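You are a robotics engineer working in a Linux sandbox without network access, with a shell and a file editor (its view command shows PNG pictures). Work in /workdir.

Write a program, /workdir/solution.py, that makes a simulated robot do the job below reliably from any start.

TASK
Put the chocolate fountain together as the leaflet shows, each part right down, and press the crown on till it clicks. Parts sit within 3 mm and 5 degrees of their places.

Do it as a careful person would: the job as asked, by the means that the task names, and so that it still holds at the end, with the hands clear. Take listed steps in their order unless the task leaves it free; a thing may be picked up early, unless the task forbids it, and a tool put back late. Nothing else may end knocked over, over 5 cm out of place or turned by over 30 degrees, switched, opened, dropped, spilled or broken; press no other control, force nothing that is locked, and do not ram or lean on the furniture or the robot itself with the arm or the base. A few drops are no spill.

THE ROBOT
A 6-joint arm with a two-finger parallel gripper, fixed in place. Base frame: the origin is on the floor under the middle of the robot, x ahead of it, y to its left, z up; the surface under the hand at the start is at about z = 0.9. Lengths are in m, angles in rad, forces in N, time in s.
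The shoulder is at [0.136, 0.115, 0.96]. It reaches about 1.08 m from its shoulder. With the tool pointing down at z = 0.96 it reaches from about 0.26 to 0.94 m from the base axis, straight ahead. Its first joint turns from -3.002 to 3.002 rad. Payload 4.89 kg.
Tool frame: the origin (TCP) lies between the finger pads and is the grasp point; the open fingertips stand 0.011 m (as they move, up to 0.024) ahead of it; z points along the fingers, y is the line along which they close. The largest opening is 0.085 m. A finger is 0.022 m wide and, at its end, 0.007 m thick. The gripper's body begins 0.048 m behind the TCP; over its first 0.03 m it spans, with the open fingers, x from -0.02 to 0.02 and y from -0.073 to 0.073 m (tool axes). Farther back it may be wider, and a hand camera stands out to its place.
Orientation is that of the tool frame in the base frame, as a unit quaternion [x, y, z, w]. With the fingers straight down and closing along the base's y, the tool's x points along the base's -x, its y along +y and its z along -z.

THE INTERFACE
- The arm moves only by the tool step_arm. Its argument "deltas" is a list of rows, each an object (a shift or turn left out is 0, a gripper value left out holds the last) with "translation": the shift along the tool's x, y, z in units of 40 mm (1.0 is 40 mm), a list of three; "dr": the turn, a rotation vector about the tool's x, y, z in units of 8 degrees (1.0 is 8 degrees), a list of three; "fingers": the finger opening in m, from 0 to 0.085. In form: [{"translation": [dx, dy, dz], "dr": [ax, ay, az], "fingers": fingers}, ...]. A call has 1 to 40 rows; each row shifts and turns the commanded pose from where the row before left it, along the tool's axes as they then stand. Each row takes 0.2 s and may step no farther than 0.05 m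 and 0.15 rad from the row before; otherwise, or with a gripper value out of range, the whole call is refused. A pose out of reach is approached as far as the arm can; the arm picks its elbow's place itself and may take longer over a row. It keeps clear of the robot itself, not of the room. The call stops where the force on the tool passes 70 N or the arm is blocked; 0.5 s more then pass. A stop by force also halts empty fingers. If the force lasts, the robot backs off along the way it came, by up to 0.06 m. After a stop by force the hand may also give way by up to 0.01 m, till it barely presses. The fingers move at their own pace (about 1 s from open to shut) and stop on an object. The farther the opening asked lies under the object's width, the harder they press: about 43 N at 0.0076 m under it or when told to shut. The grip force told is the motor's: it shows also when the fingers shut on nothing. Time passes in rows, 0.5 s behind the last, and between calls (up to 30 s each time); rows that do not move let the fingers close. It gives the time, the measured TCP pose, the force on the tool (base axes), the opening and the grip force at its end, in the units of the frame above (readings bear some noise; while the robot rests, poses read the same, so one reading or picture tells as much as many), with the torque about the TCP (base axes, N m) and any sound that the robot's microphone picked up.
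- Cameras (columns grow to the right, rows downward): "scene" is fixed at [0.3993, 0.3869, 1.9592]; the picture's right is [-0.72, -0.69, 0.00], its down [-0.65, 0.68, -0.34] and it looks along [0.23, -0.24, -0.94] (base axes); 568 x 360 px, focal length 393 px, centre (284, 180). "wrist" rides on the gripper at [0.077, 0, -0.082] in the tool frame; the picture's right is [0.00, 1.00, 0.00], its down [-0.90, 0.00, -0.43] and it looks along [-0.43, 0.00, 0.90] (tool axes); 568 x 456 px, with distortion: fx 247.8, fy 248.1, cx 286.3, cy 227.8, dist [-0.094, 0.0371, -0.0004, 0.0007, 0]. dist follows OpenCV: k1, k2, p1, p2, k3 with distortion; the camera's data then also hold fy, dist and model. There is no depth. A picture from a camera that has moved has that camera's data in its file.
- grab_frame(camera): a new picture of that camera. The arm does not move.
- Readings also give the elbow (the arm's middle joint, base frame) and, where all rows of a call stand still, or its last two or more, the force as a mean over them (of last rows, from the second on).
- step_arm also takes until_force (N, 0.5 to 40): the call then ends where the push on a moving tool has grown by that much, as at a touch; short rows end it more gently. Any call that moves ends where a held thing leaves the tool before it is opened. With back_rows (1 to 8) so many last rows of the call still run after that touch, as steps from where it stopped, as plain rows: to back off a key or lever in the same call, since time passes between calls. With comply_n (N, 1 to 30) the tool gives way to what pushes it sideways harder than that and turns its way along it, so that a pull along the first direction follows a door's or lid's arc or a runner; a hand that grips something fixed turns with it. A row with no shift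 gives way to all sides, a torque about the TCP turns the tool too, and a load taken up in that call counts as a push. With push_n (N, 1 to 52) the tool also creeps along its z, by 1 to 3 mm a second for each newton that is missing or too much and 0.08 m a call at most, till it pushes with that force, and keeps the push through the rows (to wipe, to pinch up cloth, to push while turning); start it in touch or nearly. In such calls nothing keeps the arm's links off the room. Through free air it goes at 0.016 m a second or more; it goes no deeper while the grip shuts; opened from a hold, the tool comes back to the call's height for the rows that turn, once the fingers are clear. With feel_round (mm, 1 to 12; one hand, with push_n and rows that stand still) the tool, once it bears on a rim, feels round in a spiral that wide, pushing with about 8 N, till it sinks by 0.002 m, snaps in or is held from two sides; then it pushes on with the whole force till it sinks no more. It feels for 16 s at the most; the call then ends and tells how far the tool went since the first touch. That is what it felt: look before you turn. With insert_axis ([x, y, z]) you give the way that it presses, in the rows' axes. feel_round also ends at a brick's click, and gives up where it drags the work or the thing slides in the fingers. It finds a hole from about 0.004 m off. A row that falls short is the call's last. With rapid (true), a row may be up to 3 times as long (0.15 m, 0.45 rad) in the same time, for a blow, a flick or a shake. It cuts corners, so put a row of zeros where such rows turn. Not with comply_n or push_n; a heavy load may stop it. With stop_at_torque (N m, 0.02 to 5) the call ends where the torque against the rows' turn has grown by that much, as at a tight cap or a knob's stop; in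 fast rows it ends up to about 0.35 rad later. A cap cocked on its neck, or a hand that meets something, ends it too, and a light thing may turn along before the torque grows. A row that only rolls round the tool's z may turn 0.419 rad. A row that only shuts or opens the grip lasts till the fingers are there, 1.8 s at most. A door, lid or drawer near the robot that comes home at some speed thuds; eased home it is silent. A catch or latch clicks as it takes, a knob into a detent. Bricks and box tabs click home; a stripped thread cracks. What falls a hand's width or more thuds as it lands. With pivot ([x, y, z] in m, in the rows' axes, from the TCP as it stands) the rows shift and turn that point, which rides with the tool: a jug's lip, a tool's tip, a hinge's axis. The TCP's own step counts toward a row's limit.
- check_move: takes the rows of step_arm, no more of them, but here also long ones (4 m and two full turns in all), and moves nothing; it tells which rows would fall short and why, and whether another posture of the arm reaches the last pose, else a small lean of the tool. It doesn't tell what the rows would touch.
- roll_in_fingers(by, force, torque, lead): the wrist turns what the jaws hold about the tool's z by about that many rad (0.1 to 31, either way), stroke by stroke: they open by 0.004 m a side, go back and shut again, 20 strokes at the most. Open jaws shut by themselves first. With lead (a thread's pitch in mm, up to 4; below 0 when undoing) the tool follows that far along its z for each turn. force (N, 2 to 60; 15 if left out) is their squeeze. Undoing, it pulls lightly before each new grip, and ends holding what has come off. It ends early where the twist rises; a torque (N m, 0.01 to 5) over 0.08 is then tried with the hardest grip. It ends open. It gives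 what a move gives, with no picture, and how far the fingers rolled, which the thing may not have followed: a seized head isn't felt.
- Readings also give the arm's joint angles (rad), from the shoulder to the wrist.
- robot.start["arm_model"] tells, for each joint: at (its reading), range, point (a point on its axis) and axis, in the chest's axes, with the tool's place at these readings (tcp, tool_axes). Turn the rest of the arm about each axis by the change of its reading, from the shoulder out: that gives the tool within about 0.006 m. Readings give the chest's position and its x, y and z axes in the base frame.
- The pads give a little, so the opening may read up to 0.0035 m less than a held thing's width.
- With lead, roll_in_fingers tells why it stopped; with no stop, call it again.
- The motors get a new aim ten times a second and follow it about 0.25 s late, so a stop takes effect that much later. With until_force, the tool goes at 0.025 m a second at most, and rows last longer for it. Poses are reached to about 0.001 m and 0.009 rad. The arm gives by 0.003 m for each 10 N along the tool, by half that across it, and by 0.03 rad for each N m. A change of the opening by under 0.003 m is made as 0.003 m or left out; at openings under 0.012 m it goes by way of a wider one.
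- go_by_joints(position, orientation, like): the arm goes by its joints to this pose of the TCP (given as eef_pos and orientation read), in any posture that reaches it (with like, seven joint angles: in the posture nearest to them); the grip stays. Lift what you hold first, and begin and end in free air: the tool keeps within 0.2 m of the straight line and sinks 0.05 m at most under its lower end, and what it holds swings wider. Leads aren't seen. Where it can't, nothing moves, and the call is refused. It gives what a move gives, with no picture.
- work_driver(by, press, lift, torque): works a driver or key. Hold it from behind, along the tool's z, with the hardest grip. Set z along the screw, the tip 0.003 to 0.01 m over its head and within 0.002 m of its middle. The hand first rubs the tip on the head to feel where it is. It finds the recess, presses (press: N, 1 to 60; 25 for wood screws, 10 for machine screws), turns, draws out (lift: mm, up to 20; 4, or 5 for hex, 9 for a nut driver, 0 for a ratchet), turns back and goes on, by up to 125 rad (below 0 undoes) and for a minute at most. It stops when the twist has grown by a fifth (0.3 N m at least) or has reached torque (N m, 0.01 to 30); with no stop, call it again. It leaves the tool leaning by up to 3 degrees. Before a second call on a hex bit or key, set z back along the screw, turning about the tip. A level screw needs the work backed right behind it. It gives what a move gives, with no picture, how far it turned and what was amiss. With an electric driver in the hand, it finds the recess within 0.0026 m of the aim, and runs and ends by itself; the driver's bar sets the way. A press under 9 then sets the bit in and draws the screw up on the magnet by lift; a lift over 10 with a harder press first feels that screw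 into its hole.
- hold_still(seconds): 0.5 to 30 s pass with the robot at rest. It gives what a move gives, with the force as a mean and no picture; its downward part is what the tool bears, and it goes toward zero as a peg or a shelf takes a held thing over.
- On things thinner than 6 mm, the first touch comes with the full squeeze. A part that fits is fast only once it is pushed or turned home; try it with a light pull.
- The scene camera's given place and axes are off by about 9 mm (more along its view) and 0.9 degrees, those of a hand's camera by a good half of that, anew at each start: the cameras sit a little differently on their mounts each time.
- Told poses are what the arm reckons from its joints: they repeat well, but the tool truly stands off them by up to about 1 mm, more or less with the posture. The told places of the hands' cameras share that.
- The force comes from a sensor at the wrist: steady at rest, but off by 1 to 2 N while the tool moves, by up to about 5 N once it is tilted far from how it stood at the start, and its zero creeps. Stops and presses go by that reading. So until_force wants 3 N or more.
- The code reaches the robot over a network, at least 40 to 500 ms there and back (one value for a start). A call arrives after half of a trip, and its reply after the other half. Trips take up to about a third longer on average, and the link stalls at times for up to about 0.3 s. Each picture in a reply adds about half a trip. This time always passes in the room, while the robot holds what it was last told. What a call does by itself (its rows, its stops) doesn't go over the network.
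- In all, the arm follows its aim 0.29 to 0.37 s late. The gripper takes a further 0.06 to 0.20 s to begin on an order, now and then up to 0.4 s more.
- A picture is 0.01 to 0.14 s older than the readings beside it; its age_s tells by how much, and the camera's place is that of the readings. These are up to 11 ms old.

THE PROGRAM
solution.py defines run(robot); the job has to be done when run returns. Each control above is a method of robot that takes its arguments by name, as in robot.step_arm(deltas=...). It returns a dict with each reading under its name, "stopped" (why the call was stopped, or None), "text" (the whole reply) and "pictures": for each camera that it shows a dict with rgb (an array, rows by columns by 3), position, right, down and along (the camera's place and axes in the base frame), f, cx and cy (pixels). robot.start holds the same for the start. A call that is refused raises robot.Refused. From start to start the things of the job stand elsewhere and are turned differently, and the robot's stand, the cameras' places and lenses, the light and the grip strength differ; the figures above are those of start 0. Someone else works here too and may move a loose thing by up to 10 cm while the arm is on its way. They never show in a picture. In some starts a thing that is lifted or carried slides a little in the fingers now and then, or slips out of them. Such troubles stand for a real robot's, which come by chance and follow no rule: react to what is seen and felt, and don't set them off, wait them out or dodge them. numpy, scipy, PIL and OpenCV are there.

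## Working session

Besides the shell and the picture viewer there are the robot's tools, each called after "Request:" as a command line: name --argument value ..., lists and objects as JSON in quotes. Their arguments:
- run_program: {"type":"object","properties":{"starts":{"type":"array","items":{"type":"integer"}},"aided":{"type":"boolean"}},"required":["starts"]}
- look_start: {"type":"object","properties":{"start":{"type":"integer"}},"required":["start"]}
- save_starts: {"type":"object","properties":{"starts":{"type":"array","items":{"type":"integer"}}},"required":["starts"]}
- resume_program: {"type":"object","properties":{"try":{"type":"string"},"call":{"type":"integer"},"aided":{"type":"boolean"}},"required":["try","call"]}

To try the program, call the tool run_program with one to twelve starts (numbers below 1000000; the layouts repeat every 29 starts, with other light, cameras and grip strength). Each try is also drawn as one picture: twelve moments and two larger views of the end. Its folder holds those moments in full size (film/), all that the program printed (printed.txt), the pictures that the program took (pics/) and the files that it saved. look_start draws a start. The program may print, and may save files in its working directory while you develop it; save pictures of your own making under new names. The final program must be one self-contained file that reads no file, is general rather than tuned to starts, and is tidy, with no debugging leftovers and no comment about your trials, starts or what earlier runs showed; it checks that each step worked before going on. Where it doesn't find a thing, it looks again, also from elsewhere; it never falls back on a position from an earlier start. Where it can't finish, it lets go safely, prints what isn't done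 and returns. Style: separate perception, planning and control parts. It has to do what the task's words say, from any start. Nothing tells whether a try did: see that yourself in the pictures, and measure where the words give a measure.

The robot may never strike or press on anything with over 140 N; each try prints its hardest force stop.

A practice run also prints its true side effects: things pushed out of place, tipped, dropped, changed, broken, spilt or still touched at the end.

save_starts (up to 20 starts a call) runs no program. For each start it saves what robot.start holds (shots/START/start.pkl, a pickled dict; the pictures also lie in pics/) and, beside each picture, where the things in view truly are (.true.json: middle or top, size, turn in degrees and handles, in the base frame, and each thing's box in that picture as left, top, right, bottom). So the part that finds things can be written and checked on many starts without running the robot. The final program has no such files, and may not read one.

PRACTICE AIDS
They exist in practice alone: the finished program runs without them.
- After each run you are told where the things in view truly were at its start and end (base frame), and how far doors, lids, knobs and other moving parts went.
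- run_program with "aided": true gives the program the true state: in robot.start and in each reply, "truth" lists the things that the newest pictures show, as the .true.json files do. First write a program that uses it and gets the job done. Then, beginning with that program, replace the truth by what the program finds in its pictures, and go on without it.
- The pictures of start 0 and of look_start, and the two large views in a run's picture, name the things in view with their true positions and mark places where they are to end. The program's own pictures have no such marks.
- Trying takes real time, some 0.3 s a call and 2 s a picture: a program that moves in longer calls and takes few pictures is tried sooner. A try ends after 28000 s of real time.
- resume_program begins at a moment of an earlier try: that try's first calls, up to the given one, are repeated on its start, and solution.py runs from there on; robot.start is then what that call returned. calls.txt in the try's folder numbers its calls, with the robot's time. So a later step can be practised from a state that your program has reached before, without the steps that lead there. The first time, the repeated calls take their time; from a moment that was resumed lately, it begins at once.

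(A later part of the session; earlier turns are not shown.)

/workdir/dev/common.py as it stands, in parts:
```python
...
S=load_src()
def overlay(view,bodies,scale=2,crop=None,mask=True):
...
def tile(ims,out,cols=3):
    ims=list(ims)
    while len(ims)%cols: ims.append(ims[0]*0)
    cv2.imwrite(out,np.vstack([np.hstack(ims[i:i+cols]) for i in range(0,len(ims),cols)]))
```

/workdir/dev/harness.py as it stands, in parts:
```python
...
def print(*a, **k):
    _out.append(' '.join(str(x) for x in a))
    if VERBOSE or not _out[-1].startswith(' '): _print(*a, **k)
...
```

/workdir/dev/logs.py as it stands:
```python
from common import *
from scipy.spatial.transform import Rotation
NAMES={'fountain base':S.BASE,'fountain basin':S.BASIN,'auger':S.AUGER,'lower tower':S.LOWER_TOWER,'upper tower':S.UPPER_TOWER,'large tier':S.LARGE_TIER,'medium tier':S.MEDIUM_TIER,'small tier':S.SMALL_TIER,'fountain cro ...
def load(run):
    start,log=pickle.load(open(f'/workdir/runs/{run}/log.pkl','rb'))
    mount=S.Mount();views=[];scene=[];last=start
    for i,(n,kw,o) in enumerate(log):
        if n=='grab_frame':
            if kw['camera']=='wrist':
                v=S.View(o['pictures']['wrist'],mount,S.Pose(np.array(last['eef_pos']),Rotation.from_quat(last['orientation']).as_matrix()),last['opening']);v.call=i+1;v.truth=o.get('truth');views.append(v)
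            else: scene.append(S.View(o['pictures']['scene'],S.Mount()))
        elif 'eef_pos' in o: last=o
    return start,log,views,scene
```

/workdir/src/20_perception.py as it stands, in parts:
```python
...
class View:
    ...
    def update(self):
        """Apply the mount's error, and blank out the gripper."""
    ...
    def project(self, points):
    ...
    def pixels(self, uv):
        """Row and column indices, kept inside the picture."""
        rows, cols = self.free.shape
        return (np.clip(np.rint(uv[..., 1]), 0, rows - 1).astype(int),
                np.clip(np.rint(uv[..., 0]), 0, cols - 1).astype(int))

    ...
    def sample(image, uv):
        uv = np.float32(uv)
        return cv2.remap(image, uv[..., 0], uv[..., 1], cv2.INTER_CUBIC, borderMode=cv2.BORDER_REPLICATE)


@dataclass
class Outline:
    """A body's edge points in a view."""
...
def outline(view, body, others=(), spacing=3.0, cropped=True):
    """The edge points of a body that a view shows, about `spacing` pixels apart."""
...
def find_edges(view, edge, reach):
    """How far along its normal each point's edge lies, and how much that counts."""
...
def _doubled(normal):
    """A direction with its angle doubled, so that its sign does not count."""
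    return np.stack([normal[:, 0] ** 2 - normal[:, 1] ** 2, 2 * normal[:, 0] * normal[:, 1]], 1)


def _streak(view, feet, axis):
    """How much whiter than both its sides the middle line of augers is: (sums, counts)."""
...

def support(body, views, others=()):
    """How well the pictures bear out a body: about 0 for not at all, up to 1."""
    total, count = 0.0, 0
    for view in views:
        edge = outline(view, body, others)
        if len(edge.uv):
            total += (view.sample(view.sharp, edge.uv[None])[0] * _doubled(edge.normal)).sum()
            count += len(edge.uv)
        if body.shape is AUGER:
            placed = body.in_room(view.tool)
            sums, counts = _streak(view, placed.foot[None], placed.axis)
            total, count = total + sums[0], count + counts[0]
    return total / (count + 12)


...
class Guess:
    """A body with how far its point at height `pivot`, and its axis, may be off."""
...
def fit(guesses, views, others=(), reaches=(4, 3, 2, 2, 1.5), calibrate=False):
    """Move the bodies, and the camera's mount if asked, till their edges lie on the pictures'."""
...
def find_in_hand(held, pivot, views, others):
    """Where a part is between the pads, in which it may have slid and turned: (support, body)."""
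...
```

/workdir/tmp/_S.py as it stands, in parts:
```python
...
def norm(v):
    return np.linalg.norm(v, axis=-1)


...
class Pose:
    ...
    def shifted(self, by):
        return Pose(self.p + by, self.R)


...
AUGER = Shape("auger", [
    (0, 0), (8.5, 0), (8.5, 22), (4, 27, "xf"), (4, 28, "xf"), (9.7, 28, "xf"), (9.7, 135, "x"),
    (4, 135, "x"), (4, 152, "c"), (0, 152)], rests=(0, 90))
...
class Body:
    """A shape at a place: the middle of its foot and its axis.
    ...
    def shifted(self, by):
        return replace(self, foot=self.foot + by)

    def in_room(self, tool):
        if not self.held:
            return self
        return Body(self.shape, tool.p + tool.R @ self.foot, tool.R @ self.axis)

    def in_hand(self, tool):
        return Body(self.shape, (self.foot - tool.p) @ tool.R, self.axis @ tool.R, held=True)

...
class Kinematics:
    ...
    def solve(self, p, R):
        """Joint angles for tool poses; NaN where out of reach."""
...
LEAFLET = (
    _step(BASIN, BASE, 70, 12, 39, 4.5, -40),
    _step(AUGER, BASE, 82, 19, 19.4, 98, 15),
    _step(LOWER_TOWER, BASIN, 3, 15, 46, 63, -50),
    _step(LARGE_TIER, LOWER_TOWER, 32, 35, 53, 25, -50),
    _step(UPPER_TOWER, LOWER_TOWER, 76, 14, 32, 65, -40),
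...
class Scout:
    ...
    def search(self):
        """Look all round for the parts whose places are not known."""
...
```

View /workdir/tmp/a.png

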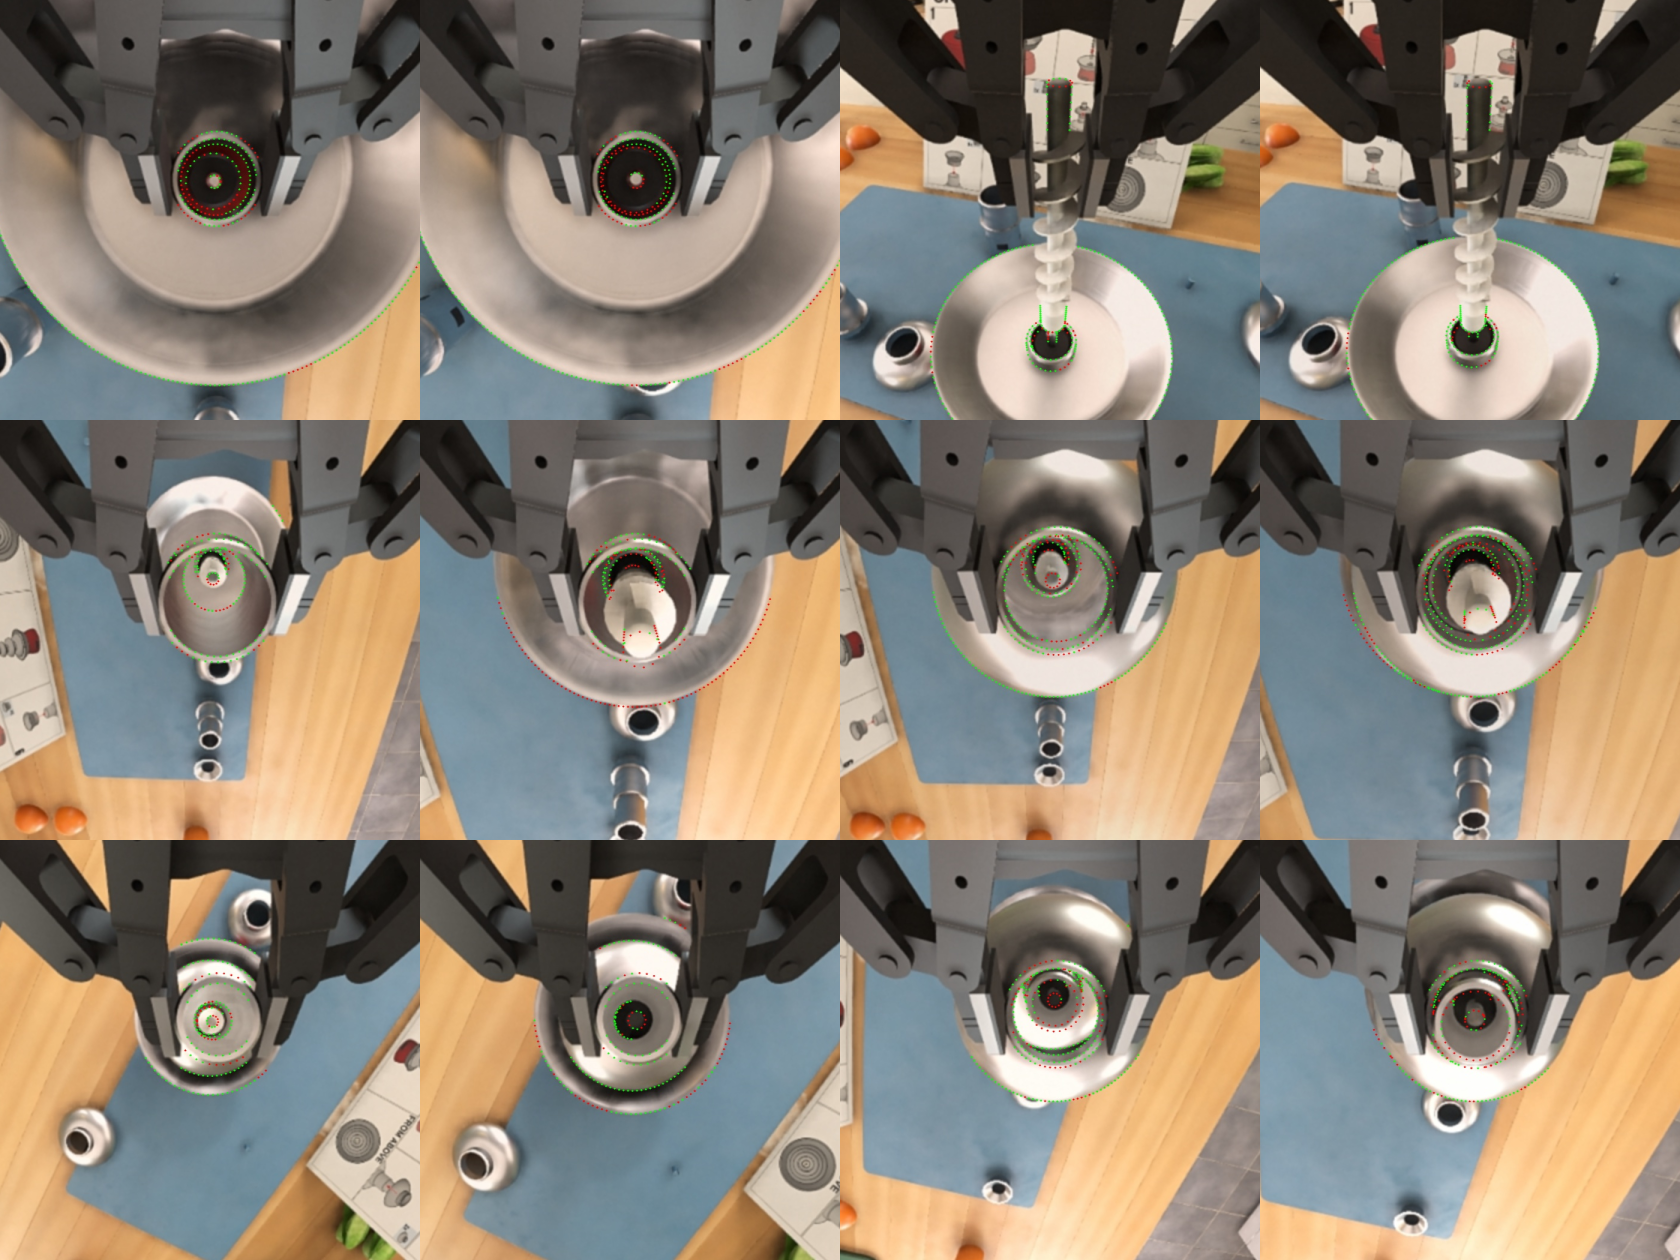

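```bash
cd /workdir && cat >> src/20_perception.py <<'EOF'


def find_stack(stack, views, others):
    """The stack, which may have been shifted sideways as a whole: (support, bodies)."""
    def settled(shift):
        for reach in (4, 3, 2, 1.5):
            bodies = [body.shifted(shift) for body in stack]
            normal_matrix, pull = np.eye(2) / (3 * MM) ** 2, np.zeros(2)
            for view, body in product(views, bodies):
                edge = outline(view, body, [*bodies, *others])
                if len(edge.uv):
                    offset, weight = find_edges(view, edge, reach)
                    weight = weight / (1 + (4 * offset / reach) ** 2) / (0.5 * reach) ** 2
                    normal_matrix += edge.gain[:, :2].T @ (edge.gain[:, :2] * weight[:, None])
                    pull += edge.gain[:, :2].T @ (weight * offset)
            shift = shift + np.append(np.linalg.solve(normal_matrix, pull), 0)
        bodies = [body.shifted(shift) for body in stack]
        return joint_support(bodies, views, others), bodies

    shifts = np.array([(x, y, 0) for x, y in product(np.arange(-8, 8.1, 0.8), repeat=2)]) * MM
    score = np.zeros(len(shifts))
    for view, body in product(views, stack):
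        index = view.pixels(view.project((edge := outline(view, body, [*stack, *others])).points + shifts[:, None]))
        score += ((view.broad[index] * _doubled(edge.normal)).sum(-1) * view.free[index]).sum(1)
    peaks = []
    for _ in range(3):
        peaks.append(shifts[np.argmax(score)])
        score[norm(shifts - peaks[-1]) < 2 * MM] = -np.inf
    return max(map(settled, peaks), key=lambda hit: hit[0])
EOF
python3 - <<'EOF'
import re
p='/workdir/src/20_perception.py'
s=open(p).read()
old=s[s.index('def support(body'):s.index('@dataclass\nclass Guess')]
new='''def joint_support(bodies, views, others=()):
    """How well the pictures bear out some bodies: about 0 for not at all, up to 1."""
    total, count = 0.0, 0
    for view, body in product(views, bodies):
        edge = outline(view, body, [*bodies, *others])
        if len(edge.uv):
            total += (view.sample(view.sharp, edge.uv[None])[0] * _doubled(edge.normal)).sum()
            count += len(edge.uv)
        if body.shape is AUGER and len(bodies) == 1:
            placed = body.in_room(view.tool)
            sums, counts = _streak(view, placed.foot[None], placed.axis)
            total, count = total + sums[0], count + counts[0]
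    return total / (count + 12)


def support(body, views, others=()):
    return joint_support([body], views, others)


'''
s=s.replace(old,new)
open(p,'w').write(s)
EOF
cat > dev/t11.py <<'EOF'
from logs import *
import time,re
MM=1e-3
def body_of(t):
    sh=NAMES[t['name']];c=np.array(t['centre']);return S.Body(sh,c-S.UP*sh.height/2,S.UP)
ims=[]
for run in sys.argv[1:]:
    start,log,views,scene=load(run)
    txt=open(f'/workdir/runs/{run}/dbg.txt').read()
    views[0].mount.error=np.array([float(x) for x in re.search(r'mount \[(.*)\]',txt).group(1).split()])/[1e3,1e3,1e3,57.3,57.3,57.3]
    for v in views: v.update()
    known={}
    for v in views:
        for t in v.truth:
            if t['name'] in NAMES: known[NAMES[t['name']]]=body_of(t)
        base=known.get(S.BASE)
        if base is None or v.opening>0.056: continue
        for k,step in enumerate(S.LEAFLET):
            b=known.get(step.shape)
            if b is None or abs(v.opening-step.width)>0.004 or S.norm(b.middle-v.tool.p)>0.07 or S.norm((b.middle-base.middle)[:2])>0.01: continue
            stack=[base]+[known[s.shape] for s in S.LEAFLET[:k]]
            h=b.foot[2]-known[step.onto].foot[2]-step.seat
            if h<step.sleeve or any(S.norm((x.middle-base.middle)[:2])>0.01 for x in stack): continue
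            sc,held=S.find_in_hand(b.in_hand(v.tool),step.low+5e-3,[v],stack)
            he=(held.in_room(v.tool).foot-b.foot)*1e3
            out=[]
            for d in ([0,0,0],[4,-3,0]):
                t0=time.time()
                s,found=S.find_stack([x.shifted(np.array(d)*MM) for x in stack],[v],[held])
                out.append(f"{s:.2f} rel {((found[0].foot-base.foot)*1e3-he)[:2]}")
            onto=[x for x in found if x.shape is step.onto][0]
            o2,=S.fit([S.Guess(onto,np.array([.4,.4,.2])*MM,0.1*S.DEG)],[v],[held,*found],(2,1.5,1.5))
            print(run,v.call,step.shape.name,'h',round(h*1e3),'held',round(sc,2),he[:2],out,'onto',((o2.foot-known[step.onto].foot)*1e3-he)[:2],round(S.support(o2,[v],[held,*found]),2),round(time.time()-t0,1))
            if k==0: ims.append(overlay(v,[held,*found],4,(220,170,350,320)))
tile(ims,'/workdir/tmp/a.png',4)
EOF
cd dev && python3 t11.py 010_start4 010_start3 010_start10 009_start4
```

```text
010_start4 34 basin h 44 held 0.93 [-0.2   0.53] ['0.63 rel [-0.06 -0.92]', '0.64 rel [-0.22 -0.88]'] onto [-0.14 -0.89] 0.63 0.0
010_start4 37 basin h 18 held 0.88 [-0.26  0.22] ['0.44 rel [ 0.62 -0.95]', '0.46 rel [-0.08 -0.92]'] onto [ 0.   -0.93] 0.46 0.0
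010_start4 43 basin h 19 held 0.89 [-0.49  0.42] ['0.38 rel [ 0.54 -0.78]', '0.40 rel [ 0.05 -1.01]'] onto [ 0.12 -1.05] 0.39 0.0
010_start3 30 basin h 44 held 0.71 [-0.09 -0.54] ['0.58 rel [0.52 0.02]', '0.58 rel [0.51 0.05]'] onto [0.5  0.05] 0.58 0.0
010_start3 33 basin h 19 held 0.68 [ 0.41 -0.63] ['0.32 rel [-0.04  0.94]', '0.31 rel [-0.06  0.95]'] onto [-0.05  0.93] 0.32 0.0
010_start3 55 auger h 37 held 0.55 [-0.76  0.25] ['0.76 rel [ 1.1  -0.21]', '0.76 rel [ 1.1  -0.22]'] onto [ 1.06 -0.04] 0.13 0.1
010_start3 58 auger h 25 held 0.59 [0.59 0.25] ['0.78 rel [-0.23 -0.37]', '0.78 rel [-0.23 -0.37]'] onto [-0.19 -0.37] 0.01 0.1
010_start3 80 lower tower h 174 held 0.84 [-0.17 -0.36] ['0.50 rel [-0.04 -0.09]', '0.49 rel [ 0.04 -0.3 ]'] onto [-0.05 -0.25] 0.44 0.1
010_start3 83 lower tower h 21 held 0.73 [-0.3   3.95] ['0.72 rel [ 0.86 -4.8 ]', '0.72 rel [ 0.86 -4.79]'] onto [ 0.24 -5.01] 0.77 0.1
010_start3 86 lower tower h 16 held 0.69 [-0.19  3.51] ['0.66 rel [ 0.32 -4.91]', '0.68 rel [ 0.74 -4.49]'] onto [ 0.07 -4.63] 0.76 0.1
010_start3 89 lower tower h 21 held 0.84 [-0.47 12.57] ['0.72 rel [  1.1  -12.96]', '0.71 rel [  1.14 -12.93]'] onto [  0.46 -13.39] 0.8 0.1
010_start3 92 lower tower h 17 held 0.79 [  0.09 -19.9 ] ['0.64 rel [ 0.45 18.96]', '0.64 rel [ 0.48 18.97]'] onto [ 0.   18.96] 0.76 0.1
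010_start3 95 lower tower h 21 held 0.73 [-0.58  7.46] ['0.75 rel [ 1.33 -8.64]', '0.75 rel [ 1.22 -8.7 ]'] onto [ 0.76 -8.74] 0.8 0.1
010_start3 98 lower tower h 16 held 0.76 [-0.18 -0.93] ['0.70 rel [ 0.11 -0.16]', '0.71 rel [ 0.4 -0.2]'] onto [ 0.15 -0.16] 0.8 0.1
010_start10 29 basin h 44 held 0.89 [ 0.3  -0.61] ['0.71 rel [0.1  0.12]', '0.69 rel [0.04 0.32]'] onto [-0.02  0.31] 0.69 0.0
010_start10 32 basin h 19 held 0.83 [ 0.34 -1.02] ['0.56 rel [0.31 0.48]', '0.56 rel [0.31 0.48]'] onto [0.28 0.47] 0.56 0.0
010_start10 54 auger h 35 held 0.53 [ 0.77 -0.08] ['0.85 rel [ 0.39 -0.19]', '0.85 rel [ 0.38 -0.22]'] onto [ 0.34 -0.09] 0.23 0.1
010_start10 57 auger h 25 held 0.55 [0.77 0.38] ['0.86 rel [ 0.32 -0.7 ]', '0.86 rel [ 0.32 -0.73]'] onto [ 0.3  -0.65] 0.15 0.1
010_start10 80 lower tower h 174 held 0.75 [ 1.13 -0.68] ['0.52 rel [-0.16  0.58]', '0.53 rel [-0.03 -0.2 ]'] onto [-0.09  0.13] 0.47 0.1
010_start10 83 lower tower h 21 held 0.73 [ 0.95 -0.3 ] ['0.75 rel [ 0.07 -1.24]', '0.75 rel [ 0.08 -1.2 ]'] onto [-0.03 -1.12] 0.77 0.1
010_start10 106 large tier h 139 held 0.82 [ 1.01 -0.14] ['0.70 rel [ 0.07 -0.52]', '0.70 rel [ 0.1  -0.65]'] onto [-0.   -0.59] 0.71 0.1
010_start10 109 large tier h 40 held 0.81 [0.96 0.01] ['0.68 rel [-0.25 -0.61]', '0.68 rel [-0.26 -0.59]'] onto [-0.36 -0.64] 0.71 0.1
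010_start10 131 upper tower h 98 held 0.73 [0.67 0.09] ['0.90 rel [0.28 0.19]', '0.90 rel [0.27 0.17]'] onto [0.27 0.17] 0.0 0.2
010_start10 134 upper tower h 20 held 0.74 [0.6  0.04] ['0.88 rel [0.09 0.24]', '0.88 rel [0.15 0.27]'] onto [0.15 0.27] 0.0 0.2
010_start10 158 medium tier h 108 held 0.8 [0.87 0.01] ['0.71 rel [ 0.66 -0.87]', '0.68 rel [ 0.85 -1.3 ]'] onto [ 0.91 -1.34] 0.62 0.2
010_start10 161 medium tier h 45 held 0.83 [ 1.11 -0.66] ['0.67 rel [ 0.2  -0.36]', '0.68 rel [ 0.21 -0.35]'] onto [ 0.19 -0.37] 0.69 0.2
010_start10 184 small tier h 67 held 0.88 [-0.17 -0.5 ] ['0.69 rel [0.06 0.42]', '0.67 rel [0.4  0.51]'] onto [0.32 0.45] 0.68 0.3
010_start10 187 small tier h 43 held 0.88 [ 0.11 -0.12] ['0.81 rel [-0.15  0.21]', '0.80 rel [0.13 0.12]'] onto [0.07 0.18] 0.77 0.3
010_start10 209 crown h 22 held 0.79 [ 0.23 -0.15] ['0.75 rel [0.07 0.27]', '0.74 rel [0.15 0.23]'] onto [0.06 0.55] 0.55 0.4
010_start10 212 crown h 15 held 0.75 [-0.39  0.51] ['0.75 rel [ 0.35 -0.23]', '0.75 rel [ 0.27 -0.19]'] onto [0.32 0.01] 0.61 0.4
009_start4 29 basin h 36 held 0.92 [-0.24 -0.18] ['0.56 rel [0.09 0.15]', '0.57 rel [0.49 0.37]'] onto [0.5  0.35] 0.56 0.0
009_start4 80 lower tower h 174 held 0.87 [0.95 0.5 ] ['0.57 rel [-0.26 -0.2 ]', '0.57 rel [-0.21 -0.01]'] onto [-0.13  0.02] 0.48 0.1
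009_start4 83 lower tower h 19 held 0.77 [ 0.25 -0.03] ['0.74 rel [ 4.21 -6.69]', '0.74 rel [0.53 0.04]'] onto [0.63 0.17] 0.76 0.1
009_start4 106 large tier h 140 held 0.84 [0.04 0.04] ['0.61 rel [-0.18  0.55]', '0.61 rel [-0.19  0.62]'] onto [-0.19  0.54] 0.64 0.1
009_start4 109 large tier h 38 held 0.81 [0.32 0.42] ['0.70 rel [ 0.24 -0.51]', '0.70 rel [ 0.24 -0.48]'] onto [ 0.06 -0.5 ] 0.67 0.2
```

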